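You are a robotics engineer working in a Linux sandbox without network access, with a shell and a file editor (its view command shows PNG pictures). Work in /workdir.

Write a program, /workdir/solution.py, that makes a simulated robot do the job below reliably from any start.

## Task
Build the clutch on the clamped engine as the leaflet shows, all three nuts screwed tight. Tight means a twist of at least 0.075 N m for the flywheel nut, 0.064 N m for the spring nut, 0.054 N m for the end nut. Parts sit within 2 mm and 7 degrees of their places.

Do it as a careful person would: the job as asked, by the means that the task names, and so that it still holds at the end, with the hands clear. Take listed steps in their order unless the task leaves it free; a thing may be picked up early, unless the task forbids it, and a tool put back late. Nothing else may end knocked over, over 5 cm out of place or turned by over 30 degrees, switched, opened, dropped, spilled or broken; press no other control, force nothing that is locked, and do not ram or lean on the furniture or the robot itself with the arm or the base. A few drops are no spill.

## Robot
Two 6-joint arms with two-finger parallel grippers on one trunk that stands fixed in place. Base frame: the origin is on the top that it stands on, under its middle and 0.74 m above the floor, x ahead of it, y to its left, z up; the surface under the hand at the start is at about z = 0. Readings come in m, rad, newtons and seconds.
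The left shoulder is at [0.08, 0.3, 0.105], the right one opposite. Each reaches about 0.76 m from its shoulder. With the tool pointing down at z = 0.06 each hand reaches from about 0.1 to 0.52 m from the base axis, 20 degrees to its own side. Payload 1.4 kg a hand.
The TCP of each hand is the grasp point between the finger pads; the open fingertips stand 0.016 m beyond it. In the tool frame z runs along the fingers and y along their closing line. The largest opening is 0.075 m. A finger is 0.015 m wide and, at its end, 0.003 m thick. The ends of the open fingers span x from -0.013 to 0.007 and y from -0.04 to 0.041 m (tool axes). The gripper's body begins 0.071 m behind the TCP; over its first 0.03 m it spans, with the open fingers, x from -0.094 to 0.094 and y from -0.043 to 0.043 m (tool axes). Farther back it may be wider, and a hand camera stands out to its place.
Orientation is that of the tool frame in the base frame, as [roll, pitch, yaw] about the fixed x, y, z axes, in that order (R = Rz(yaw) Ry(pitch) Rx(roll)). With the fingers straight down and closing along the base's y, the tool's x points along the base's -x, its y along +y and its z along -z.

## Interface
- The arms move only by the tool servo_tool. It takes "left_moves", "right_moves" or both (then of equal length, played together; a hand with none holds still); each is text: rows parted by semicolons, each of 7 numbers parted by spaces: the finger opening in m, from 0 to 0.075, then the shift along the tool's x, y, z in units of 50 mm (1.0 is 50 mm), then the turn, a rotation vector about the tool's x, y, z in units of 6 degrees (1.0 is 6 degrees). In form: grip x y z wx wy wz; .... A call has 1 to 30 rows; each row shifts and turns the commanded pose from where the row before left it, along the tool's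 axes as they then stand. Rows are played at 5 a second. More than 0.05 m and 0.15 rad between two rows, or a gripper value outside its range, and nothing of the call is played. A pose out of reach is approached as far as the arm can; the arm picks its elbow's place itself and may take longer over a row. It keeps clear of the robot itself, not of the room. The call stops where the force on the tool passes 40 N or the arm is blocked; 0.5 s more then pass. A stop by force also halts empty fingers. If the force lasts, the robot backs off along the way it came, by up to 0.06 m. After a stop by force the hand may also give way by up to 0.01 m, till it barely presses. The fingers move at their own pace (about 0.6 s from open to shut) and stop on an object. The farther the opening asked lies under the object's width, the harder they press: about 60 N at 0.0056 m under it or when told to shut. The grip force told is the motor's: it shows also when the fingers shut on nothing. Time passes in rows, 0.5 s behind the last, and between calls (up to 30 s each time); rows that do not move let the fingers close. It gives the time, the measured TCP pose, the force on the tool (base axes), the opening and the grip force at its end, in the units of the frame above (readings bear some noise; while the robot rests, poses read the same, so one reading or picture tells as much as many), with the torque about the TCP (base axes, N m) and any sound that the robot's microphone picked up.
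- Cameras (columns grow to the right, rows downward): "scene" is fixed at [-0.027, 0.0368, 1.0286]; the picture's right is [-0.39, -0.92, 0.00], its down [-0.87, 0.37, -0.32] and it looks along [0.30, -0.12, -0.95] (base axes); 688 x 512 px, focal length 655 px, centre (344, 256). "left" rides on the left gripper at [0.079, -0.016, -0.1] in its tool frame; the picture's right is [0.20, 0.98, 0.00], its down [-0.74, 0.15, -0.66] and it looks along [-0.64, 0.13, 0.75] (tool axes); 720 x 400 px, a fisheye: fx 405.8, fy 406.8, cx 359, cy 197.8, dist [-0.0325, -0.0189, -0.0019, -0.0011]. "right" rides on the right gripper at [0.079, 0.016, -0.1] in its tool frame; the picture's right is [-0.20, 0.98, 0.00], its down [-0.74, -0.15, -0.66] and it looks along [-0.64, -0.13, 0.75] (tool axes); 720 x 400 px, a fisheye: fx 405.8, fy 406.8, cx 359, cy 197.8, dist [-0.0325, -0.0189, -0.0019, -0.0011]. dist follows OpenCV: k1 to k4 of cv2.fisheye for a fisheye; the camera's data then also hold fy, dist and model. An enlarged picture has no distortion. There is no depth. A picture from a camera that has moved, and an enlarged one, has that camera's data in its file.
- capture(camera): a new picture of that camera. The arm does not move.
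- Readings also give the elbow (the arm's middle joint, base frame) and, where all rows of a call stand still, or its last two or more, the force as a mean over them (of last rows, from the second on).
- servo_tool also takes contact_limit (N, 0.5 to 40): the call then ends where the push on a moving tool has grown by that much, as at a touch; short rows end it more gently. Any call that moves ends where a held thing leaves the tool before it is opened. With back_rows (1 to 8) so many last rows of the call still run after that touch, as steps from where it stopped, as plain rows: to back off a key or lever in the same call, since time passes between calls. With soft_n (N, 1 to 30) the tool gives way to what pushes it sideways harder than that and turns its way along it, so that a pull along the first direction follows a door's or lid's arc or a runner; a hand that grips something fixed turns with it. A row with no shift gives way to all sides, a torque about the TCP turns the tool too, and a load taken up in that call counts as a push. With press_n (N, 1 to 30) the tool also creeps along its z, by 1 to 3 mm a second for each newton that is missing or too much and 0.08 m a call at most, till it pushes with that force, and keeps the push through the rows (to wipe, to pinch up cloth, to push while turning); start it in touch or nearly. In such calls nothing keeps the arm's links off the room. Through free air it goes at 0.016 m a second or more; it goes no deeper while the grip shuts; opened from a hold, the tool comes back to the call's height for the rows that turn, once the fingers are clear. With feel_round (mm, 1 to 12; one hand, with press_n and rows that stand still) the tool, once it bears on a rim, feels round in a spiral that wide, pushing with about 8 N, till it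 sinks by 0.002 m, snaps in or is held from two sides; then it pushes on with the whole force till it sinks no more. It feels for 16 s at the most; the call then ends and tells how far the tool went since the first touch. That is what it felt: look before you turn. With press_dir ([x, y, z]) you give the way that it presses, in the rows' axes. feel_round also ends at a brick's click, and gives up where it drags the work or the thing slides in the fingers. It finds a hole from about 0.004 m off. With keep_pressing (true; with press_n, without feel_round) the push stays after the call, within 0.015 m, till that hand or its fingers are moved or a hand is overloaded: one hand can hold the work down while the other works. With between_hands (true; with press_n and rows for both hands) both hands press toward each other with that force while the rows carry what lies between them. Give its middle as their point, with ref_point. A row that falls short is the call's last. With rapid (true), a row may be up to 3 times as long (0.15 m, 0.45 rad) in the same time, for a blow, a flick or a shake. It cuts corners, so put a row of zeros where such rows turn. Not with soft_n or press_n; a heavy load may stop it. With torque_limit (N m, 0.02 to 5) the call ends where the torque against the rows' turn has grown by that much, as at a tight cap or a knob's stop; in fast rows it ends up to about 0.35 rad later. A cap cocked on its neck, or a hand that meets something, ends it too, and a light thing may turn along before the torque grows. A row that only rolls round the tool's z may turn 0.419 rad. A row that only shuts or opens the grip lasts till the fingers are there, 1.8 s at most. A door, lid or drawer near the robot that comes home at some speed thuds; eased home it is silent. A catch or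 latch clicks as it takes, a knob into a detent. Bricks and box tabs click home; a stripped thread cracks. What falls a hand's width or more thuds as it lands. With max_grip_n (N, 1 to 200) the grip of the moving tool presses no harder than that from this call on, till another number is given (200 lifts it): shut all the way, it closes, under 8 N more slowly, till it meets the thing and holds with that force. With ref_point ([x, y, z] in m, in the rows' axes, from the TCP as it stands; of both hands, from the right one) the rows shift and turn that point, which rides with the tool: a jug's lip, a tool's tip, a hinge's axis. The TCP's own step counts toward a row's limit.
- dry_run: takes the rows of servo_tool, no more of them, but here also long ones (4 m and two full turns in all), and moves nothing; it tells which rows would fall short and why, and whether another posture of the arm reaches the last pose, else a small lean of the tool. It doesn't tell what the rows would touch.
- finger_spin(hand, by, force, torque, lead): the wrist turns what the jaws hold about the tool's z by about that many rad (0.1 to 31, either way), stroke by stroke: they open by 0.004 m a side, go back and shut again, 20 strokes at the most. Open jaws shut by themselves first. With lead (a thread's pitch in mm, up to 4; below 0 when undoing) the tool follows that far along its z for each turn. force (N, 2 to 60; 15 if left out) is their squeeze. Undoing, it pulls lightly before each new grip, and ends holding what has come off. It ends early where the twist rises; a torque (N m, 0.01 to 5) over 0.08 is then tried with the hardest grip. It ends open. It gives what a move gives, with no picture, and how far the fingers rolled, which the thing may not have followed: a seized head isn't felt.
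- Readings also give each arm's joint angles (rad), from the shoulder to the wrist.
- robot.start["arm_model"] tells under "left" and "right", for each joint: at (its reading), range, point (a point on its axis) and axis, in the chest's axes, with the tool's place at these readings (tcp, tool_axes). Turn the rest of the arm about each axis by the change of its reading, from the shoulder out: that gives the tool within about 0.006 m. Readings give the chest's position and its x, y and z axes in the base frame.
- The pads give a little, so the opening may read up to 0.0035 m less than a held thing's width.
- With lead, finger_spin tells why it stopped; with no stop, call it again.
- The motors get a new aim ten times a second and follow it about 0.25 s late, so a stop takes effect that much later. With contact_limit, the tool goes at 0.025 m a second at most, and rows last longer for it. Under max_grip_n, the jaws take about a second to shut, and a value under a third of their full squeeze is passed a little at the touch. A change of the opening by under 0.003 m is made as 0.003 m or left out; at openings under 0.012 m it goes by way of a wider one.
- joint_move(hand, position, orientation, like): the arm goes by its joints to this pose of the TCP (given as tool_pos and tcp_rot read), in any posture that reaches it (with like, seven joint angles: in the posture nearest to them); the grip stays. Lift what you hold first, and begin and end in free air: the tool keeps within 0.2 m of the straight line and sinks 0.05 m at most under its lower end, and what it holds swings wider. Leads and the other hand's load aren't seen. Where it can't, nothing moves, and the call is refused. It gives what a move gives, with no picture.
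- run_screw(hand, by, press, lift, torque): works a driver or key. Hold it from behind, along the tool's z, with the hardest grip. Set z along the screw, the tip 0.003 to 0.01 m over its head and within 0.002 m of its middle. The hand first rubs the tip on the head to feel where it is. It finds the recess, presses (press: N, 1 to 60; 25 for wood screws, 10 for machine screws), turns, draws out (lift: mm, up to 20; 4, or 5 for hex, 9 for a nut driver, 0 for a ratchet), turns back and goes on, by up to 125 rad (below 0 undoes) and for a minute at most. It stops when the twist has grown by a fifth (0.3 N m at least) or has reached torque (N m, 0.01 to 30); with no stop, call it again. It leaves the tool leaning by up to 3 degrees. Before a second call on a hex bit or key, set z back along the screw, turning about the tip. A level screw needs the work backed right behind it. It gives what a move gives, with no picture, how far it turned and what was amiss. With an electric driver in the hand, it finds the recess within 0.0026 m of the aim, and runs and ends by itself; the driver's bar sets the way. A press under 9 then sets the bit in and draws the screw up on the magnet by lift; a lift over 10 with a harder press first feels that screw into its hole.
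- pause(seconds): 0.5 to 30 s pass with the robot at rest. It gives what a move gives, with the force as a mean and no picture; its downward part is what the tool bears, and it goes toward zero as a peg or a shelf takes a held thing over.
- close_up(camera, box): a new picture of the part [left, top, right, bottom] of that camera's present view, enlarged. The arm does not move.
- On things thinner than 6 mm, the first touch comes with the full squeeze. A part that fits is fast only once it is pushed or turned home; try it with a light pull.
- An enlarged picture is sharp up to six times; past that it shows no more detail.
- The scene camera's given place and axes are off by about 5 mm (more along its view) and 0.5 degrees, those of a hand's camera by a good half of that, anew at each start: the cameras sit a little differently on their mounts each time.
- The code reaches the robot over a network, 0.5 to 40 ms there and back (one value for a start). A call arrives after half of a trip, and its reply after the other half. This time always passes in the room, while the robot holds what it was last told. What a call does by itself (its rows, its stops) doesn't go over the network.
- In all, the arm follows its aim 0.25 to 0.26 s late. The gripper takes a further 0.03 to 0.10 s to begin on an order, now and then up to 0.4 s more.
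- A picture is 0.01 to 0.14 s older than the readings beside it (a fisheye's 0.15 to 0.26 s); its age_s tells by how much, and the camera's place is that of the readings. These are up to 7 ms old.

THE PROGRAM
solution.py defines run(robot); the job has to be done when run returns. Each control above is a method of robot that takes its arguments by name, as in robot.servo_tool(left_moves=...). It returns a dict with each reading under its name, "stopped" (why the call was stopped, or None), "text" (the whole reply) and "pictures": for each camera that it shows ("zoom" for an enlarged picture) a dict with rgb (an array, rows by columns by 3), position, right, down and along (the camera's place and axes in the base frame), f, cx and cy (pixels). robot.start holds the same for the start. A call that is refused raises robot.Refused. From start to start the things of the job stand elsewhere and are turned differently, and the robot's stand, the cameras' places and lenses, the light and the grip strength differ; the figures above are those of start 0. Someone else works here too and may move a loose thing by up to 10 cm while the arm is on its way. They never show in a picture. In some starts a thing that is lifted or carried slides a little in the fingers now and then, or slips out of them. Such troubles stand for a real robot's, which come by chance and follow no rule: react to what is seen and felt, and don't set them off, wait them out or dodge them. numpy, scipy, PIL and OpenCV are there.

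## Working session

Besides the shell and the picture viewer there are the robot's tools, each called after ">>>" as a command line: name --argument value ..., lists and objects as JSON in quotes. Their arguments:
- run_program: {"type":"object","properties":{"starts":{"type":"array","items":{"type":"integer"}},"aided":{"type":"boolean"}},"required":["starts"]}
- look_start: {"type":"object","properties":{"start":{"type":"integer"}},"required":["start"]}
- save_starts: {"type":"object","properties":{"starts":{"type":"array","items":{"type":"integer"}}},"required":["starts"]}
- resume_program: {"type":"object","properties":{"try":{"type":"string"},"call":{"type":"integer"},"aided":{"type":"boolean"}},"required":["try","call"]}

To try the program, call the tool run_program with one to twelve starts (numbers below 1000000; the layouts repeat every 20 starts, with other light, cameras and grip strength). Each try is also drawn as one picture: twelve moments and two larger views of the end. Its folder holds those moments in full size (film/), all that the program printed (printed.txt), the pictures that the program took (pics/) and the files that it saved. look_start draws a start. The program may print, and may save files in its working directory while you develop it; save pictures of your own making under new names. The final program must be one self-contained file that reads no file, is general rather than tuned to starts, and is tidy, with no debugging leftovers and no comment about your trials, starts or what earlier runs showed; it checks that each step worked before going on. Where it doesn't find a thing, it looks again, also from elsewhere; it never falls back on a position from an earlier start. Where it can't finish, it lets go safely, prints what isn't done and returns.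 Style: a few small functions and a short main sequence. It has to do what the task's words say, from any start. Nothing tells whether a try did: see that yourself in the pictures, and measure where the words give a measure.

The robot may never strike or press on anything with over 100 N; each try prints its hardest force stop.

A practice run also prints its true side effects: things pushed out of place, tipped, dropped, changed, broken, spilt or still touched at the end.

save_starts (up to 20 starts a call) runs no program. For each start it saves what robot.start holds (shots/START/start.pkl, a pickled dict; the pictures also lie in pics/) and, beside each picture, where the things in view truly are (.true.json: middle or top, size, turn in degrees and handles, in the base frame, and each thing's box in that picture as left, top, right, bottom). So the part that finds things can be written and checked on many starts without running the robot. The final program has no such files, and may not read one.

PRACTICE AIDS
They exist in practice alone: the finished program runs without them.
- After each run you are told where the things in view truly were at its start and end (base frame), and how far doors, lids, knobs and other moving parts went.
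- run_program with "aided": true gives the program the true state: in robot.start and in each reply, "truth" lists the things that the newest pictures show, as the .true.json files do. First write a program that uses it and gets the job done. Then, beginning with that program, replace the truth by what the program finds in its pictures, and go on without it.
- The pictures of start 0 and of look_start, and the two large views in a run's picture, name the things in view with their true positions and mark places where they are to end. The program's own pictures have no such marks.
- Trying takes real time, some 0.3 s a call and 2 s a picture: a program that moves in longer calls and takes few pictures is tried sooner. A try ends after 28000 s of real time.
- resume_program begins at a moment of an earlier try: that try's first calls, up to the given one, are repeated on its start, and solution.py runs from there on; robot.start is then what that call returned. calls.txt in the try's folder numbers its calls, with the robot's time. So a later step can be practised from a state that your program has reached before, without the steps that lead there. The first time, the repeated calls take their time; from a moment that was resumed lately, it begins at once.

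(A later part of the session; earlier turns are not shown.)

View /workdir/v/sc0.png

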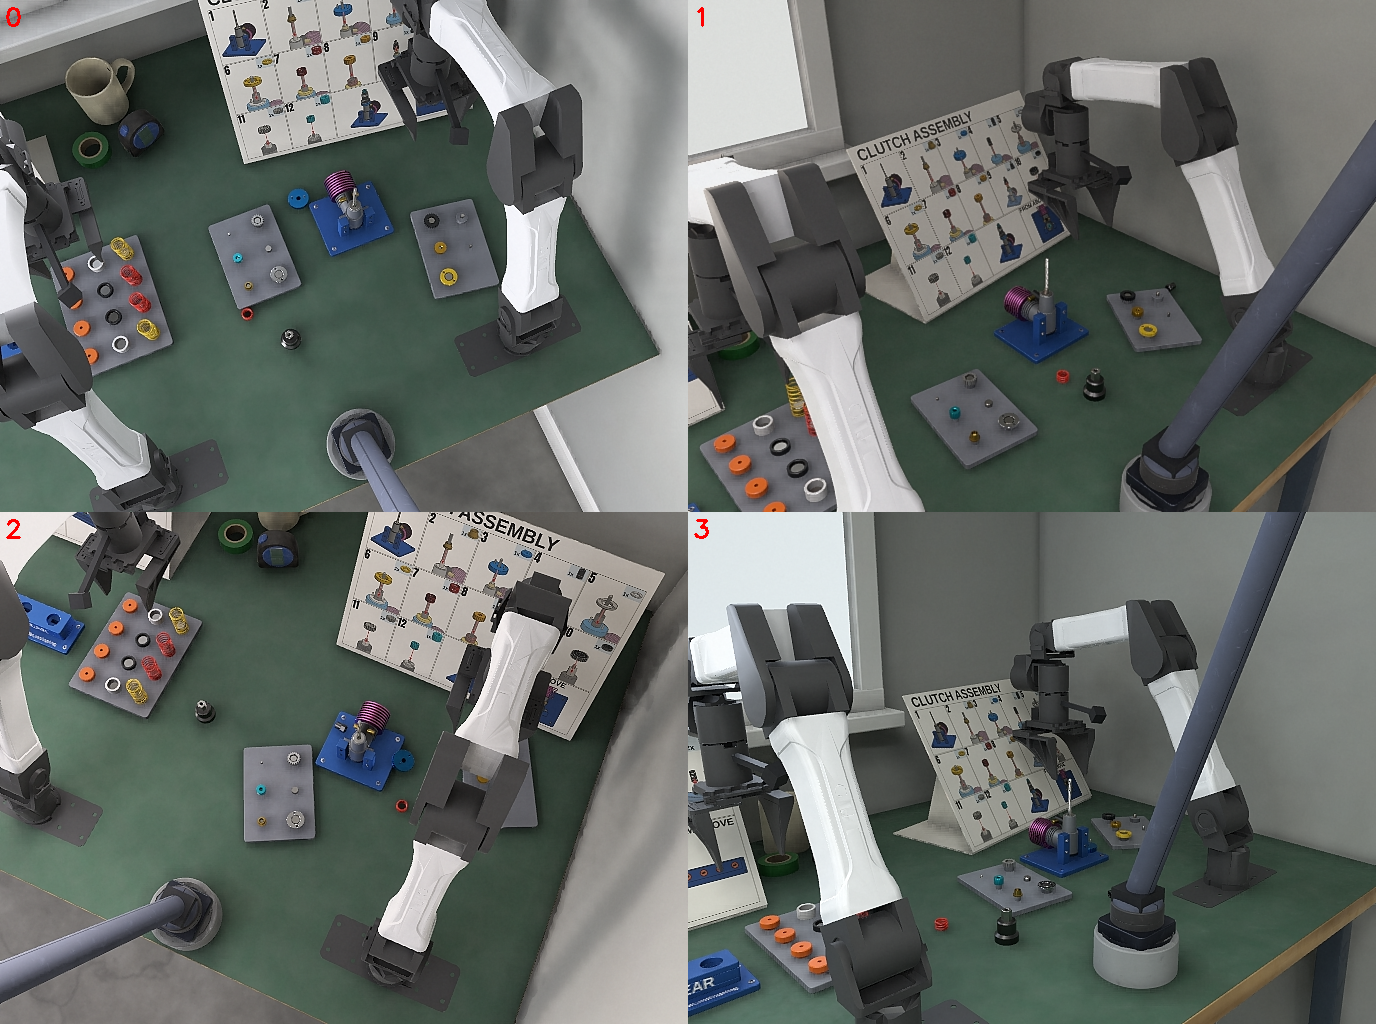

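View /workdir/v/sc1.png

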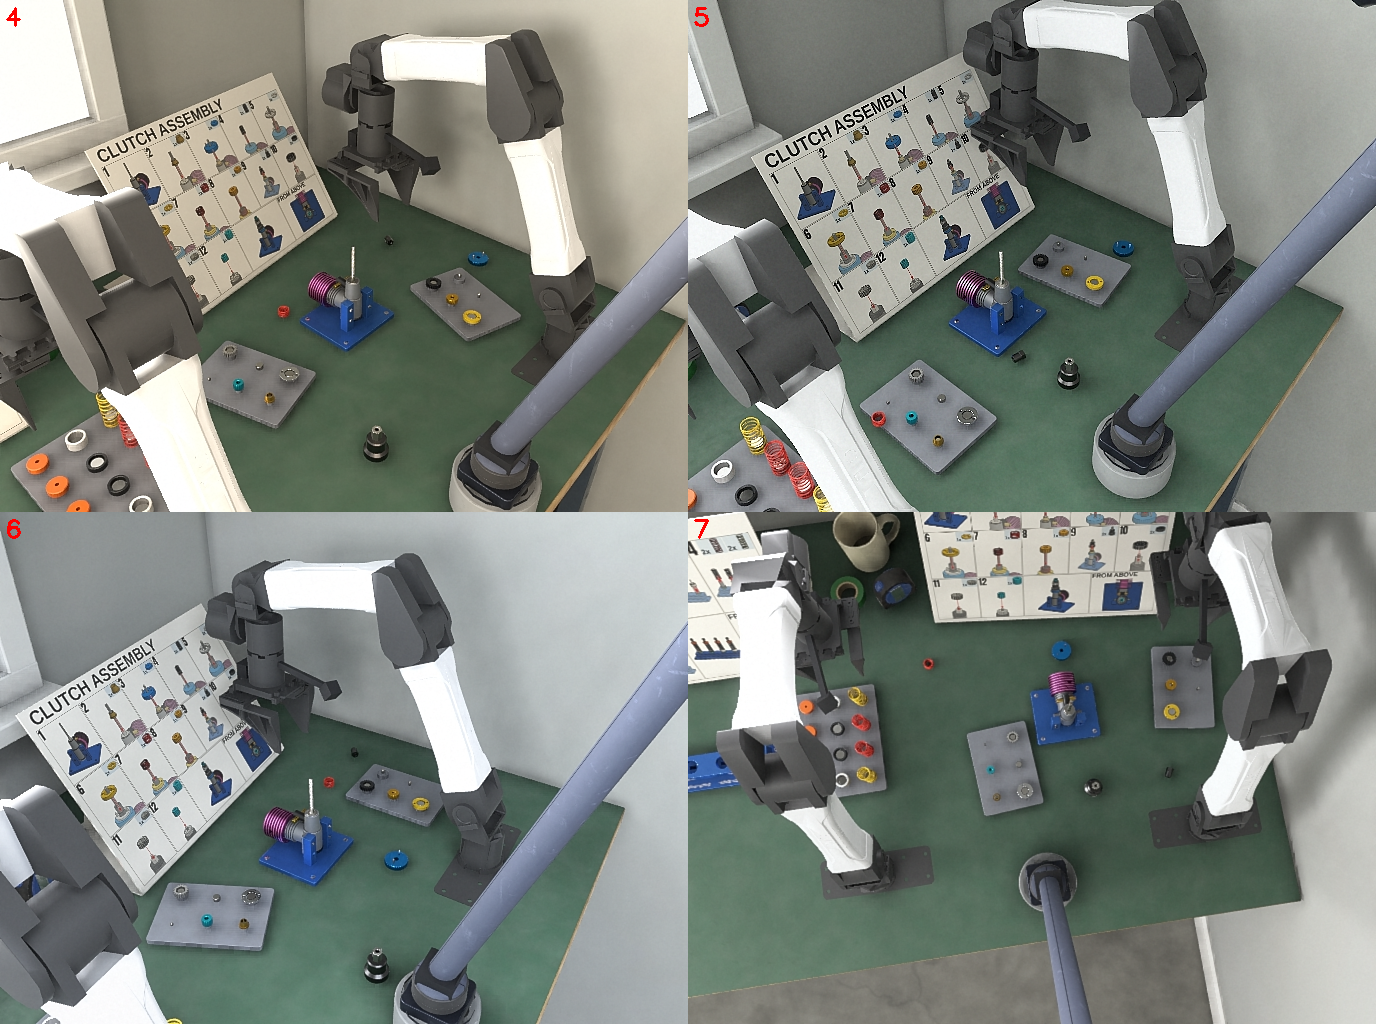

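View /workdir/v/sc2.png

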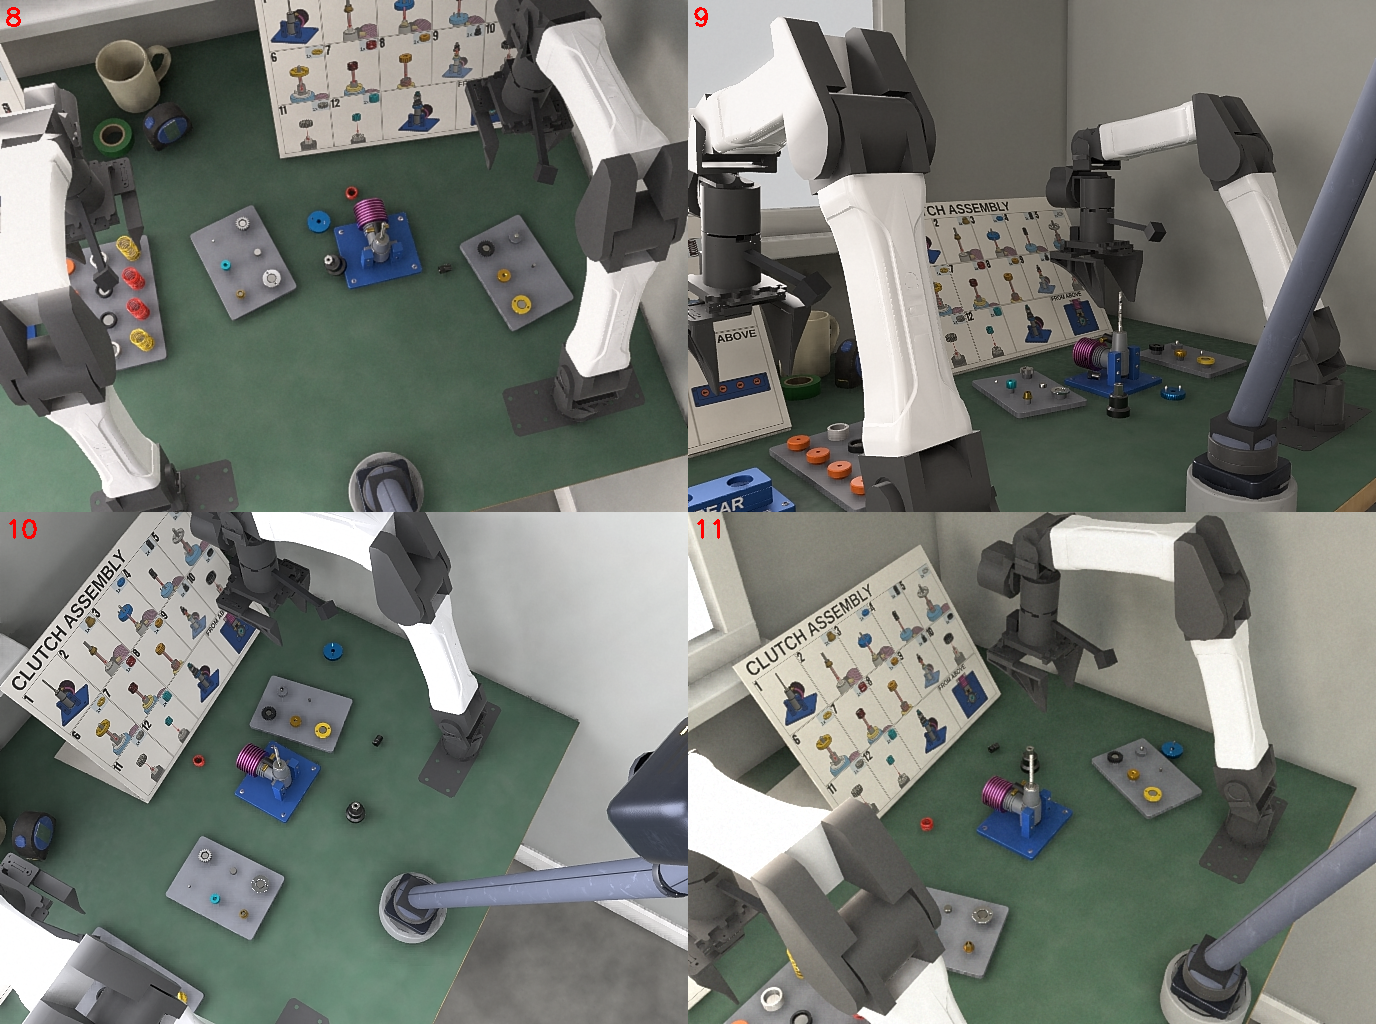

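View /workdir/v/sc3.png

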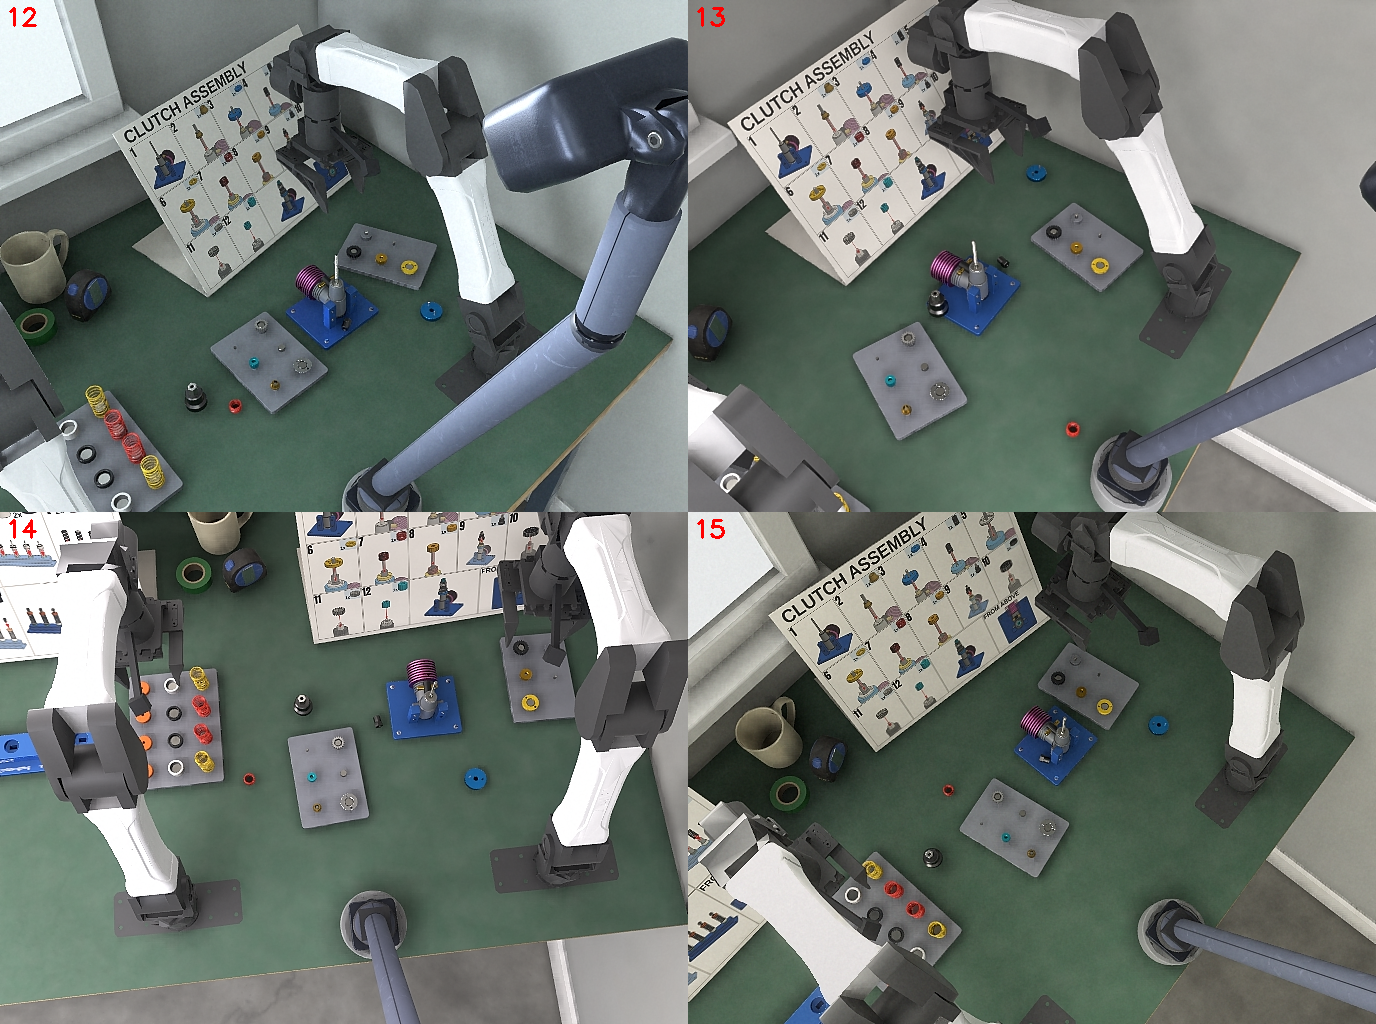

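View /workdir/v/sc4.png

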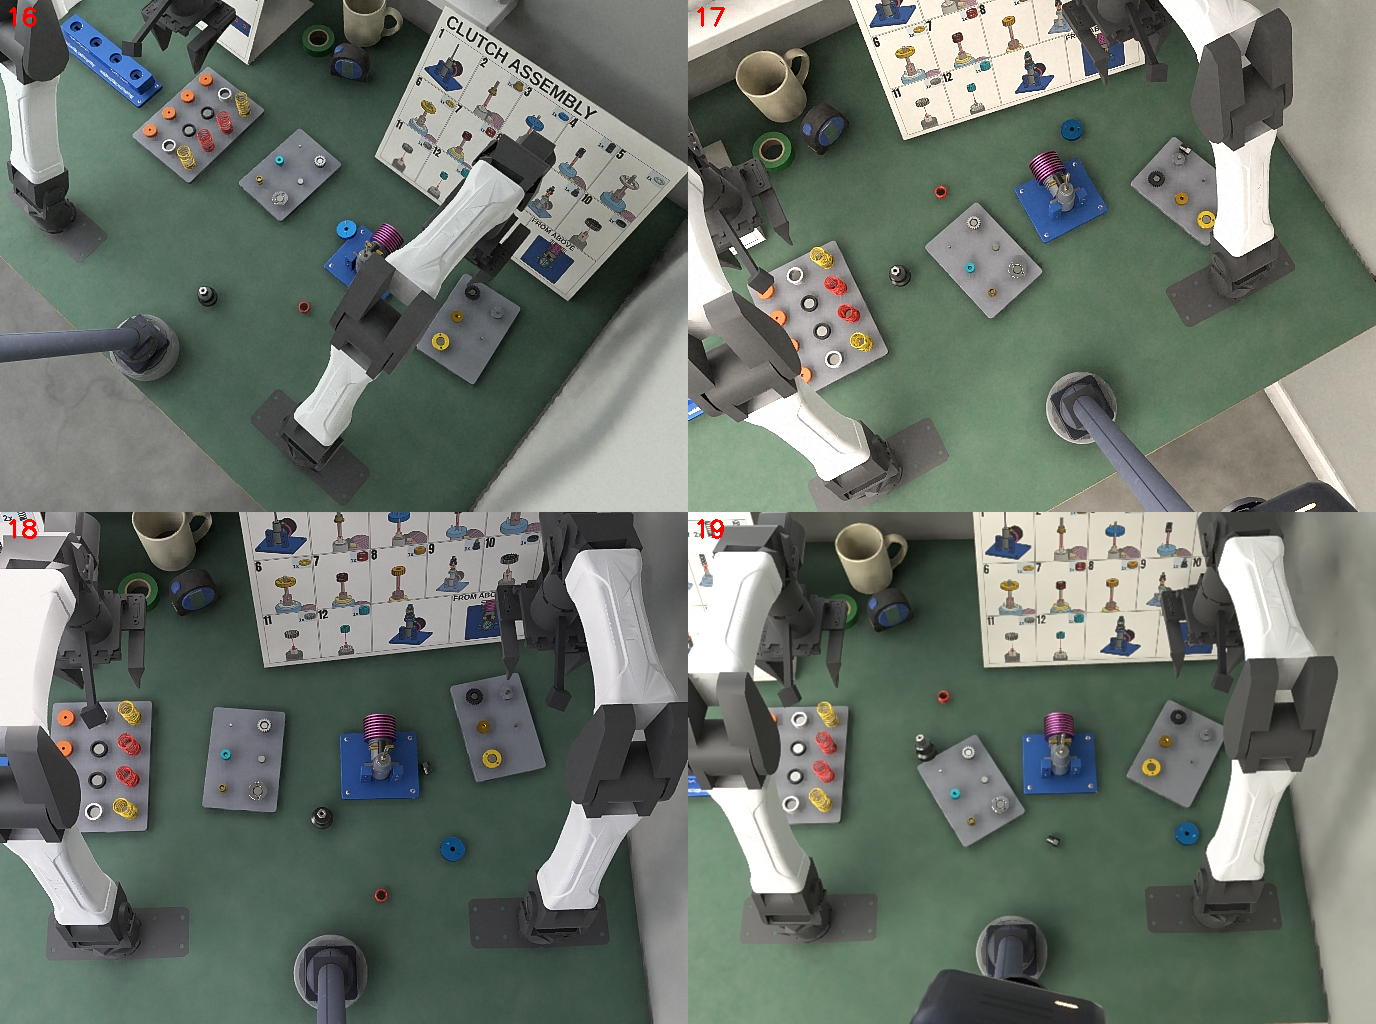

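```bash
cd /workdir; python3 -c "
import json,pickle,numpy as np
names=['brass collet','blue flywheel','flywheel nut','pressure plate','yellow clutch shoe','clutch spring','spring nut','two-speed clutch bell','large pinion','small pinion','end nut']
T={}
alln=set()
for s in range(20):
    d={}
    for c in ['scene','right','left']:
        for t in json.load(open(f'shots/{s}/pics/000_{c}.true.json'))['things']:
            d[t['name']]=t; alln.add(t['name'])
    T[s]=d
print(alln)
for n in names:
    print(n, T[0][n]['size'])
    print('  '+' | '.join(f\"{s}:{T[s][n]['centre'][0]*1000:.0f},{T[s][n]['centre'][1]*1000:.0f},{T[s][n]['centre'][2]*1000:.0f} t{T[s][n]['tilt']}\" if n in T[s] else f'{s}:-' for s in range(20)))
for s in range(20):
    d=pickle.load(open(f'shots/{s}/start.pkl','rb'))
    p=d['pictures']['scene']
    print(s,p['position'],p['along'],p['f'],d['right_tool_pos'],d['chest position'])
"
```

```text
{'two-speed clutch bell', 'small pinion', 'short coil spring', 'long coil spring', 'flywheel nut', 'clutch parts board', 'end nut', 'spring nut', 'large pinion', 'thin spring collar', 'clutch spring', 'spring board', 'yellow clutch shoe', 'thick spring collar', 'blue flywheel', 'spring cup', 'brass collet', 'pressure plate'}
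brass collet [0.014, 0.014, 0.008]
  0:295,71,21 t0 | 1:224,100,21 t0 | 2:172,-39,21 t0 | 3:219,-6,21 t0 | 4:298,79,21 t0 | 5:202,141,21 t0 | 6:280,1,21 t0 | 7:160,67,21 t0 | 8:322,139,21 t0 | 9:355,-58,21 t0 | 10:219,137,21 t0 | 11:275,102,21 t0 | 12:240,-19,21 t0 | 13:303,84,21 t0 | 14:191,66,21 t0 | 15:251,48,21 t0 | 16:340,68,21 t0 | 17:212,35,21 t0 | 18:263,153,21 t0 | 19:198,59,21 t0
blue flywheel [0.036, 0.036, 0.017]
  0:413,-60,8 t0 | 1:421,-187,8 t0 | 2:356,-201,13 t16 | 3:291,-230,16 t0 | 4:283,-412,8 t0 | 5:239,-338,8 t0 | 6:167,-229,8 t0 | 7:416,-92,8 t0 | 8:413,-2,8 t0 | 9:249,-248,8 t0 | 10:347,-349,8 t0 | 11:232,-407,8 t0 | 12:188,-299,8 t0 | 13:408,-404,8 t0 | 14:213,-197,8 t0 | 15:229,-279,8 t0 | 16:371,-108,13 t15 | 17:393,-203,8 t0 | 18:167,-182,8 t0 | 19:174,-272,8 t0
flywheel nut [0.014, 0.014, 0.018]
  0:349,-423,7 t94 | 1:292,-389,7 t94 | 2:367,-86,15 t95 | 3:- | 4:439,-350,7 t94 | 5:221,-39,7 t94 | 6:367,-453,7 t94 | 7:159,-250,7 t94 | 8:291,-173,7 t94 | 9:363,-204,15 t95 | 10:186,-230,7 t94 | 11:487,-242,7 t94 | 12:255,-174,15 t94 | 13:343,-206,7 t94 | 14:329,-50,7 t94 | 15:342,-94,15 t95 | 16:- | 17:274,-345,16 t95 | 18:289,-151,7 t94 | 19:168,-65,7 t94
pressure plate [0.027, 0.027, 0.003]
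  0:295,19,19 t0 | 1:217,48,19 t0 | 2:196,-86,19 t0 | 3:213,-58,19 t0 | 4:312,29,19 t0 | 5:200,89,19 t0 | 6:303,-46,19 t0 | 7:164,15,19 t0 | 8:335,89,19 t0 | 9:341,-108,19 t0 | 10:222,85,19 t0 | 11:290,52,19 t0 | 12:240,-71,19 t0 | 13:281,37,19 t0 | 14:195,14,19 t0 | 15:259,-3,19 t0 | 16:337,16,19 t0 | 17:226,-15,19 t0 | 18:258,101,19 t0 | 19:225,14,19 t0
yellow clutch shoe [0.027, 0.027, 0.005]
  0:186,-234,20 t0 | 1:224,-244,20 t0 | 2:331,-347,20 t0 | 3:278,-314,20 t0 | 4:192,-249,20 t0 | 5:219,-224,20 t0 | 6:187,-357,20 t0 | 7:267,-272,20 t0 | 8:207,-265,20 t0 | 9:281,-384,20 t0 | 10:275,-193,20 t0 | 11:206,-277,20 t0 | 12:271,-333,20 t0 | 13:203,-276,20 t0 | 14:329,-306,20 t0 | 15:323,-238,20 t0 | 16:320,-354,20 t0 | 17:157,-310,20 t0 | 18:299,-247,20 t0 | 19:280,-224,20 t0
clutch spring [0.018, 0.018, 0.011]
  0:256,89,5 t0 | 1:245,-79,5 t0 | 2:286,-227,5 t0 | 3:238,113,5 t0 | 4:431,-72,5 t0 | 5:289,165,14 t0 | 6:359,-349,5 t0 | 7:428,158,5 t0 | 8:449,-64,5 t0 | 9:438,-312,5 t0 | 10:433,-43,5 t0 | 11:467,-42,5 t0 | 12:258,42,5 t0 | 13:99,-22,5 t0 | 14:254,172,5 t0 | 15:434,56,5 t0 | 16:220,-146,5 t0 | 17:397,32,5 t0 | 18:103,-75,5 t0 | 19:419,107,5 t0
spring nut [0.02, 0.02, 0.008]
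  0:235,-241,21 t0 | 1:267,-269,21 t0 | 2:376,-326,21 t0 | 3:320,-342,21 t0 | 4:239,-264,21 t0 | 5:268,-217,21 t0 | 6:237,-356,21 t0 | 7:316,-279,21 t0 | 8:255,-252,21 t0 | 9:331,-386,21 t0 | 10:324,-184,21 t0 | 11:251,-299,21 t0 | 12:316,-310,21 t0 | 13:253,-285,21 t0 | 14:379,-307,21 t0 | 15:373,-233,21 t0 | 16:369,-349,21 t0 | 17:204,-293,21 t0 | 18:348,-238,21 t0 | 19:323,-250,21 t0
two-speed clutch bell [0.032, 0.032, 0.042]
  0:191,39,21 t0 | 1:192,-90,21 t0 | 2:303,130,21 t0 | 3:154,70,21 t0 | 4:145,39,21 t0 | 5:141,-55,21 t0 | 6:95,-31,21 t0 | 7:152,-109,21 t0 | 8:335,-6,25 t18 | 9:259,-135,21 t0 | 10:154,-95,21 t0 | 11:411,-240,21 t0 | 12:304,78,21 t0 | 13:374,-76,29 t0 | 14:371,72,21 t0 | 15:373,160,21 t0 | 16:128,-10,21 t0 | 17:305,148,21 t0 | 18:218,8,21 t0 | 19:323,135,25 t19
large pinion [0.025, 0.025, 0.007]
  0:285,-249,21 t0 | 1:310,-295,21 t0 | 2:422,-305,21 t0 | 3:362,-369,21 t0 | 4:287,-279,21 t0 | 5:318,-211,21 t0 | 6:287,-356,21 t0 | 7:366,-285,21 t0 | 8:304,-240,21 t0 | 9:381,-388,21 t0 | 10:374,-174,21 t0 | 11:296,-321,21 t0 | 12:361,-288,21 t0 | 13:302,-294,21 t0 | 14:429,-308,21 t0 | 15:422,-227,21 t0 | 16:419,-344,21 t0 | 17:251,-276,21 t0 | 18:397,-228,21 t0 | 19:366,-275,21 t0
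small pinion [0.021, 0.021, 0.007]
  0:395,19,21 t0 | 1:316,36,21 t0 | 2:285,-41,21 t0 | 3:312,-70,21 t0 | 4:408,56,21 t0 | 5:300,85,21 t0 | 6:393,-3,21 t0 | 7:264,23,21 t0 | 8:432,114,21 t0 | 9:438,-134,21 t0 | 10:322,92,21 t0 | 11:386,82,21 t0 | 12:340,-70,21 t0 | 13:372,-5,21 t0 | 14:295,21,21 t0 | 15:357,12,21 t0 | 16:437,10,21 t0 | 17:322,10,21 t0 | 18:357,91,21 t0 | 19:311,65,21 t0
end nut [0.015, 0.015, 0.01]
  0:345,71,22 t0 | 1:273,94,22 t0 | 2:217,-17,22 t0 | 3:269,-13,22 t0 | 4:346,92,22 t0 | 5:252,139,22 t0 | 6:325,22,22 t0 | 7:210,71,22 t0 | 8:370,152,22 t0 | 9:403,-71,22 t0 | 10:269,140,22 t0 | 11:323,117,22 t0 | 12:290,-18,22 t0 | 13:348,64,22 t0 | 14:241,70,22 t0 | 15:300,56,22 t0 | 16:390,65,22 t0 | 17:260,48,22 t0 | 18:313,148,22 t0 | 19:242,84,22 t0
0 [-0.027   0.0368  1.0286] [ 0.2967 -0.124  -0.9469] 655.3 [0.397, -0.2967, 0.1221] [0.0, -0.0001, 0.1051]
1 [-0.3041  0.4793  0.6511] [ 0.6494 -0.5794 -0.4925] 691.5 [0.398, -0.2964, 0.1222] [-0.0001, -0.0001, 0.1048]
2 [-0.0481 -0.2707  1.0629] [ 0.3054  0.1333 -0.9428] 703.4 [0.397, -0.2969, 0.1217] [-0.0001, 0.0001, 0.1049]
3 [-0.4501  0.5876  0.4259] [ 0.7149 -0.6572 -0.2387] 671.3 [0.3969, -0.2965, 0.122] [-0.0001, -0.0001, 0.1049]
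4 [-0.1902  0.4719  0.671 ] [ 0.5579 -0.614  -0.5583] 651.7 [0.3954, -0.2971, 0.123] [-0.0, 0.0001, 0.105]
5 [-0.2119  0.4593  0.776 ] [ 0.4755 -0.5858 -0.6563] 703.4 [0.3937, -0.2966, 0.1265] [-0.0, -0.0002, 0.1048]
6 [-0.1643  0.4992  0.7266] [ 0.411  -0.7026 -0.5809] 703.4 [0.3964, -0.2965, 0.122] [-0.0, 0.0, 0.105]
7 [0.0739 0.0189 1.0491] [ 0.1288 -0.02   -0.9915] 576.7 [0.3966, -0.2969, 0.1221] [-0.0001, -0.0, 0.105]
8 [-0.0013  0.0605  1.0237] [ 0.3117 -0.0759 -0.9471] 703.4 [0.3973, -0.2961, 0.1218] [0.0002, 0.0001, 0.105]
9 [-0.3049  0.5727  0.3469] [ 0.7148 -0.6851 -0.1406] 695.1 [0.3963, -0.2966, 0.1218] [-0.0001, -0.0, 0.1051]
10 [-0.0109  0.2269  1.009 ] [ 0.2021 -0.3529 -0.9136] 643.9 [0.3961, -0.297, 0.122] [-0.0, -0.0002, 0.105]
11 [-0.0701  0.474   0.7782] [ 0.4121 -0.6188 -0.6688] 703.4 [0.3977, -0.2964, 0.1275] [0.0001, -0.0001, 0.105]
12 [-0.2584  0.2938  0.8899] [ 0.5132 -0.4752 -0.7147] 703.4 [0.3965, -0.2962, 0.1218] [0.0001, -0.0002, 0.1049]
13 [-0.0795  0.3474  0.9113] [ 0.3359 -0.5132 -0.7898] 703.4 [0.398, -0.2964, 0.1278] [0.0003, -0.0001, 0.105]
14 [-0.0229  0.0533  1.069 ] [ 0.2537 -0.0278 -0.9669] 664.5 [0.397, -0.2969, 0.1219] [0.0, 0.0, 0.1049]
15 [0.1362 0.1858 1.0187] [ 0.2013 -0.2361 -0.9506] 605.0 [0.3994, -0.2969, 0.1278] [-0.0, -0.0, 0.105]
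16 [ 0.0475 -0.3838  1.0633] [ 0.2543  0.2184 -0.9421] 652.0 [0.3974, -0.2962, 0.122] [-0.0001, -0.0, 0.105]
17 [0.0086 0.0701 1.0169] [ 0.211  -0.1124 -0.971 ] 674.8 [0.3986, -0.2967, 0.1209] [0.0001, -0.0, 0.105]
18 [ 3.8100e-02 -4.0000e-04  1.0297e+00] [ 0.2359 -0.0067 -0.9717] 703.4 [0.3968, -0.2971, 0.1218] [0.0, 0.0002, 0.105]
19 [-0.1149 -0.0152  1.0538] [ 0.3546 -0.0097 -0.935 ] 703.4 [0.3973, -0.2971, 0.1218] [0.0002, -0.0001, 0.1051]
```

```bash
cd /workdir; cat > solution.py <<'EOF'
import numpy as np, cv2, json
def proj(p,P):
    d=np.array(P)-p['position']
    z=d@p['along']
    return np.array([p['cx']+p['f']*(d@p['right'])/z, p['cy']+p['f']*(d@p['down'])/z])
def run(robot):
    print(robot.start.keys()); print(dir(robot))
    print(json.dumps(robot.start.get('truth'),indent=0)[:6000].replace('\n',''))
    r=robot.servo_tool(right_moves='; '.join(['0.075 0.5 -0.2 -0.3 0 0 0']*4))
    print(r['text']); print(r['pictures'].keys())
    for box in [[60,40,330,240],[60,140,340,345],[60,110,200,215],[170,60,310,165],[150,140,290,245],[80,210,220,315],[120,240,260,345],[200,170,340,275],[250,240,370,360]]:
        r=robot.close_up(camera='scene',box=box)
        p=r['pictures']['zoom']
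        print(box,p['rgb'].shape,{k:v for k,v in p.items() if k!='rgb'}, r['t'])
    print(r['text'])
EOF
```

```text
(no output)
```

>>> run_program --starts '[5]' --aided true

```text
start 5: the program crashed; ended at 1 s after 2 calls; force stops 0; side effects: none; picture: runs/002_start5/film.png
truly, at the start (base frame, m): brass collet middle [0.202, 0.141, 0.021], turned -67.0 degrees; blue flywheel middle [0.239, -0.338, 0.008], turned 26.0 degrees; pressure plate middle [0.2, 0.089, 0.019], turned 8.0 degrees; yellow clutch shoe middle [0.219, -0.224, 0.02], turned 43.0 degrees; clutch spring middle [0.289, 0.165, 0.014], turned 3.0 degrees; two-speed clutch bell middle [0.141, -0.055, 0.021], turned 146.0 degrees; large pinion middle [0.318, -0.211, 0.021], turned 143.0 degrees; small pinion middle [0.3, 0.085, 0.021], turned 158.0 degrees; flywheel nut middle [0.221, -0.039, 0.007], turned -4.0 degrees; spring nut middle [0.268, -0.217, 0.021], turned -82.0 degrees; end nut middle [0.252, 0.139, 0.022], turned -92.0 degrees; long coil spring middle [0.377, 0.288, 0.034], turned -20.0 degrees; short coil spring middle [0.329, 0.288, 0.032], turned 120.0 degrees; thick spring collar middle [0.377, 0.338, 0.016], turned -90.0 degrees; thin spring collar middle [0.329, 0.338, 0.013], turned -90.0 degrees; spring cup middle [0.377, 0.388, 0.015], turned -90.0 degrees
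truly, at the end (base frame, m): brass collet middle [0.202, 0.141, 0.021], turned -67.0 degrees; blue flywheel middle [0.239, -0.338, 0.008], turned 26.0 degrees; pressure plate middle [0.2, 0.089, 0.019], turned 8.0 degrees; yellow clutch shoe middle [0.219, -0.224, 0.02], turned 43.0 degrees; clutch spring middle [0.289, 0.165, 0.014], turned 3.0 degrees; two-speed clutch bell middle [0.141, -0.055, 0.021], turned 146.0 degrees; large pinion middle [0.318, -0.211, 0.021], turned 143.0 degrees; small pinion middle [0.3, 0.085, 0.021], turned 158.0 degrees; flywheel nut middle [0.221, -0.039, 0.007], turned -4.0 degrees; spring nut middle [0.268, -0.217, 0.021], turned -82.0 degrees; end nut middle [0.252, 0.139, 0.022], turned -92.0 degrees; long coil spring middle [0.377, 0.288, 0.034], turned -20.0 degrees; short coil spring middle [0.329, 0.288, 0.032], turned 120.0 degrees; thick spring collar middle [0.377, 0.338, 0.016], turned -90.0 degrees; thin spring collar middle [0.329, 0.338, 0.013], turned -90.0 degrees; spring cup middle [0.377, 0.388, 0.015], turned -90.0 degrees
t_top_z": [0.017,0.024]},{"name": "flywheel nut","centre": [0.221,-0.039,0.007],"size": [0.014,0.014,0.018],"yaw": -4.0,"tilt": 94,"foot_top_z": [-0.002,0.016]},{"name": "spring nut","centre": [0.268,-0.217,0.021],"size": [0.02,0.02,0.008],"yaw": -82.0,"tilt": 0,"foot_top_z": [0.017,0.025]},{"name": "end nut","centre": [0.252,0.139,0.022],"size": [0.015,0.015,0.01],"yaw": -92.0,"tilt": 0,"foot_top_z": [0.017,0.027]},{"name": "long coil spring","centre": [0.377,0.288,0.034],"size": [0.023,0.023,0.05],"yaw": -20.0,"tilt": 0,"foot_top_z": [0.009,0.059]},{"name": "short coil spring","centre": [0.329,0.288,0.032],"size": [0.023,0.023,0.045],"yaw": 120.0,"tilt": 0,"foot_top_z": [0.009,0.054]},{"name":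 "thick spring collar","centre": [0.377,0.338,0.016],"size": [0.025,0.025,0.013],"yaw": -90.0,"tilt": 0,"foot_top_z": [0.009,0.022]},{"name": "thin spring collar","centre": [0.329,0.338,0.013],"size": [0.025,0.025,0.008],"yaw": -90.0,"tilt": 0,"foot_top_z": [0.009,0.017]},{"name": "spring cup","centre": [0.377,0.388,0.015],"size": [0.025,0.025,0.012],"yaw": -90.0,"tilt": 0,"foot_top_z": [0.009,0.021]}]
t: 1.4
left_tool_pos: [0.3972, 0.2966, 0.1216]
left_tcp_rot: [-3.138, -0.01, -3.142]
left_wrist_force: [-0.1, 0.1, 0.1]
left_torque: [0.0, -0.02, 0.0]
left_grip_width: 0.075
left_finger_force: 0.1
left_joint angles: [0.007, 0.44, 0.0, 1.302, 1.41, 1.567, 0.007]
left_elbow: [0.192, 0.299, 0.3441]
right_tool_pos: [0.3227, -0.3245, 0.1698]
right_tcp_rot: [3.138, -0.021, 3.136]
right_wrist_force: [1.8, 1.1, 0.4]
right_torque: [-0.01, -0.02, -0.03]
right_grip_width: 0.075
right_finger_force: 0.0
right_joint angles: [-0.082, 0.169, 0.0, 1.466, 1.527, 1.569, -0.077]
right_elbow: [0.1241, -0.305, 0.3649]
right hand out of reach, approached as far as the arm can: row 4 (row 4: joint 4 at its end (1 is at the shoulder); short by 0.031 m and 0.0 rad)
right joints allow a turn about the tool's z of: [2.269, -2.094]
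chest position: [-0.0, -0.0002, 0.1048]
chest axes: [[1.0, 0.0, 0.0], [0.0, 1.0, 0.0], [0.0, 0.0, 1.0]]
dict_keys([])
Traceback (most recent call last):
  File "solution.py", line 14, in run
    print(box,p['rgb'].shape,{k:v for k,v in p.items() if k!='rgb'}, r['t'])
                                                                     ~^^^^^
KeyError: 't'
```

```bash
cd /workdir; ls -R runs/002_start5 | head -40; head -c 1500 runs/002_start5/printed.txt; cat runs/002_start5/calls.txt; sed -i "s/, r\['t'\])/, r.keys())/" solution.py
```

```text
runs/002_start5:
calls.txt
film
film.png
pics
printed.txt
solution.py

runs/002_start5/film:
00_0s.png
01_0s.png
02_0s.png
03_0s.png
04_0s.png
05_0s.png
06_1s.png
07_1s.png
08_1s.png
09_1s.png
10_1s.png
11_1s.png

runs/002_start5/pics:
000_left.json
000_left.png
000_right.json
000_right.png
000_scene.json
000_scene.png
002_zoom.json
002_zoom.png
dict_keys(['stopped', 'text', 't', 'left_tool_pos', 'left_tcp_rot', 'left_wrist_force', 'left_torque', 'left_grip_width', 'left_finger_force', 'left_joint angles', 'left_elbow', 'right_tool_pos', 'right_tcp_rot', 'right_wrist_force', 'right_torque', 'right_grip_width', 'right_finger_force', 'right_joint angles', 'right_elbow', 'chest position', 'chest axes', 'truth', 'pictures', 'arm_model'])
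['Refused', '__class__', '__delattr__', '__dict__', '__dir__', '__doc__', '__eq__', '__firstlineno__', '__format__', '__ge__', '__getattr__', '__getattribute__', '__getstate__', '__gt__', '__hash__', '__init__', '__init_subclass__', '__le__', '__lt__', '__module__', '__ne__', '__new__', '__reduce__', '__reduce_ex__', '__repr__', '__setattr__', '__sizeof__', '__static_attributes__', '__str__', '__subclasshook__', '__weakref__', '_answer', '_n', 'start']
[{"name": "brass collet","centre": [0.202,0.141,0.021],"size": [0.014,0.014,0.008],"yaw": -67.0,"tilt": 0,"foot_top_z": [0.017,0.025]},{"name": "blue flywheel","centre": [0.239,-0.338,0.008],"size": [0.036,0.036,0.017],"yaw": 26.0,"tilt": 0,"foot_top_z": [0.0,0.017]},{"name": "pressure plate","centre": [0.2,0.089,0.019],"size": [0.027,0.027,0.003],"yaw": 8.0,"tilt": 0,"foot_top_z": [0.017,0.02]},{"name": "yellow clutch shoe","centre": [0.219,-0.224,0.02],"size": [0.027,0.027,0.005],"yaw": 43.0,"tilt": 0,"foot_top_z": [0.017,0.022]},{"name": "clutch spring","centre": [0.289,0.165,0.014],"size": [0.018,0.018,0.011],"yaw": 3.0,"tilt": 0,"foot1 1.4 s servo_tool
2 1.4 s close_up
```

>>> run_program --starts '[5]'

```text
start 5: the program ran to its end; ended at 2 s after 10 calls; force stops 0; side effects: none; picture: runs/003_start5/film.png
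truly, at the start (base frame, m): brass collet middle [0.202, 0.141, 0.021], turned -67.0 degrees; blue flywheel middle [0.239, -0.338, 0.008], turned 26.0 degrees; pressure plate middle [0.2, 0.089, 0.019], turned 8.0 degrees; yellow clutch shoe middle [0.219, -0.224, 0.02], turned 43.0 degrees; clutch spring middle [0.289, 0.165, 0.014], turned 3.0 degrees; two-speed clutch bell middle [0.141, -0.055, 0.021], turned 146.0 degrees; large pinion middle [0.318, -0.211, 0.021], turned 143.0 degrees; small pinion middle [0.3, 0.085, 0.021], turned 158.0 degrees; flywheel nut middle [0.221, -0.039, 0.007], turned -4.0 degrees; spring nut middle [0.268, -0.217, 0.021], turned -82.0 degrees; end nut middle [0.252, 0.139, 0.022], turned -92.0 degrees; long coil spring middle [0.377, 0.288, 0.034], turned -20.0 degrees; short coil spring middle [0.329, 0.288, 0.032], turned 120.0 degrees; thick spring collar middle [0.377, 0.338, 0.016], turned -90.0 degrees; thin spring collar middle [0.329, 0.338, 0.013], turned -90.0 degrees; spring cup middle [0.377, 0.388, 0.015], turned -90.0 degrees
truly, at the end (base frame, m): brass collet middle [0.202, 0.141, 0.021], turned -67.0 degrees; blue flywheel middle [0.239, -0.338, 0.008], turned 26.0 degrees; pressure plate middle [0.2, 0.089, 0.019], turned 8.0 degrees; yellow clutch shoe middle [0.219, -0.224, 0.02], turned 43.0 degrees; clutch spring middle [0.289, 0.165, 0.014], turned 3.0 degrees; two-speed clutch bell middle [0.141, -0.055, 0.021], turned 146.0 degrees; large pinion middle [0.318, -0.211, 0.021], turned 143.0 degrees; small pinion middle [0.3, 0.085, 0.021], turned 158.0 degrees; flywheel nut middle [0.221, -0.039, 0.007], turned -4.0 degrees; spring nut middle [0.268, -0.217, 0.021], turned -82.0 degrees; end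 nut middle [0.252, 0.139, 0.022], turned -92.0 degrees; long coil spring middle [0.377, 0.288, 0.034], turned -20.0 degrees; short coil spring middle [0.329, 0.288, 0.032], turned 120.0 degrees; thick spring collar middle [0.377, 0.338, 0.016], turned -90.0 degrees; thin spring collar middle [0.329, 0.338, 0.013], turned -90.0 degrees; spring cup middle [0.377, 0.388, 0.015], turned -90.0 degrees
-0.7764, -0.6303,  0.    ]), 'down': array([-0.4137,  0.5096, -0.7545]), 'along': array([ 0.4755, -0.5858, -0.6563]), 'f': 3429.7, 'cx': 1387.5, 'cy': 711.9, 'age_s': 0.114} dict_keys(['stopped', 'text', '4.88 times; it has an f, cx and cy of its own', 'pictures'])
[170, 60, 310, 165] (512, 688, 3) {'position': array([-0.2119,  0.4593,  0.776 ]), 'right': array([-0.7764, -0.6303,  0.    ]), 'down': array([-0.4137,  0.5096, -0.7545]), 'along': array([ 0.4755, -0.5858, -0.6563]), 'f': 3429.7, 'cx': 851.1, 'cy': 955.7, 'age_s': 0.134} dict_keys(['stopped', 'text', '4.88 times; it has an f, cx and cy of its own', 'pictures'])
[150, 140, 290, 245] (512, 688, 3) {'position': array([-0.2119,  0.4593,  0.776 ]), 'right': array([-0.7764, -0.6303,  0.    ]), 'down': array([-0.4137,  0.5096, -0.7545]), 'along': array([ 0.4755, -0.5858, -0.6563]), 'f': 3429.7, 'cx': 948.6, 'cy': 565.6, 'age_s': 0.131} dict_keys(['stopped', 'text', '4.88 times; it has an f, cx and cy of its own', 'pictures'])
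[80, 210, 220, 315] (512, 688, 3) {'position': array([-0.2119,  0.4593,  0.776 ]), 'right': array([-0.7764, -0.6303,  0.    ]), 'down': array([-0.4137,  0.5096, -0.7545]), 'along': array([ 0.4755, -0.5858, -0.6563]), 'f': 3429.7, 'cx': 1290.0, 'cy': 224.3, 'age_s': 0.118} dict_keys(['stopped', 'text', '4.88 times; it has an f, cx and cy of its own', 'pictures'])
[120, 240, 260, 345] (512, 688, 3) {'position': array([-0.2119,  0.4593,  0.776 ]), 'right': array([-0.7764, -0.6303,  0.    ]), 'down': array([-0.4137,  0.5096, -0.7545]), 'along': array([ 0.4755, -0.5858, -0.6563]), 'f': 3429.7, 'cx': 1094.9, 'cy': 78.0, 'age_s': 0.114} dict_keys(['stopped', 'text', '4.88 times; it has an f, cx and cy of its own', 'pictures'])
[200, 170, 340, 275] (512, 688, 3) {'position': array([-0.2119,  0.4593,  0.776 ]), 'right': array([-0.7764, -0.6303,  0.    ]), 'down': array([-0.4137,  0.5096, -0.7545]), 'along': array([ 0.4755, -0.5858, -0.6563]), 'f': 3429.7, 'cx': 704.8, 'cy': 419.4, 'age_s': 0.124} dict_keys(['stopped', 'text', '4.88 times; it has an f, cx and cy of its own', 'pictures'])
[250, 240, 370, 360] (512, 688, 3) {'position': array([-0.2119,  0.4593,  0.776 ]), 'right': array([-0.7764, -0.6303,  0.    ]), 'down': array([-0.4137,  0.5096, -0.7545]), 'along': array([ 0.4755, -0.5858, -0.6563]), 'f': 3001.0, 'cx': 489.1, 'cy': 68.3, 'age_s': 0.121} dict_keys(['stopped', 'text', '4.27 times; it has an f, cx and cy of its own', 'pictures'])
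4.27 times; it has an f, cx and cy of its own
```

```bash
cd /workdir; ls runs/003_start5/pics; cat > mont.py <<'EOF'
import sys,cv2,numpy as np
def mont(files,out,cols=2,scale=1.0,label=True):
    ims=[]
    for f in files:
        im=cv2.imread(f) if isinstance(f,str) else f.copy()
        if scale!=1: im=cv2.resize(im,None,fx=scale,fy=scale,interpolation=cv2.INTER_AREA if scale<1 else cv2.INTER_CUBIC)
        if label and isinstance(f,str): cv2.putText(im,f.split('/')[-1][:-4],(3,14),0,0.5,(0,255,255),1)
        ims.append(im)
    h=max(i.shape[0] for i in ims); w=max(i.shape[1] for i in ims)
    ims=[cv2.copyMakeBorder(i,0,h-i.shape[0],0,w-i.shape[1],0) for i in ims]
    while len(ims)%cols: ims.append(np.zeros_like(ims[0]))
    cv2.imwrite(out,np.vstack([np.hstack(ims[i:i+cols]) for i in range(0,len(ims),cols)]))
if __name__=='__main__':
    mont(sys.argv[4:],sys.argv[1],int(sys.argv[2]),float(sys.argv[3]))
EOF
python3 mont.py v/a.png 2 1 runs/003_start5/pics/00[4-7]_zoom.png;  python3 mont.py v/b.png 2 1 runs/003_start5/pics/00[289]_zoom.png runs/003_start5/pics/010_zoom.png
```

```text
000_left.json
000_left.png
000_right.json
000_right.png
000_scene.json
000_scene.png
002_zoom.json
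002_zoom.png
003_zoom.json
003_zoom.png
004_zoom.json
004_zoom.png
005_zoom.json
005_zoom.png
006_zoom.json
006_zoom.png
007_zoom.json
007_zoom.png
008_zoom.json
008_zoom.png
009_zoom.json
009_zoom.png
010_zoom.json
010_zoom.png
```

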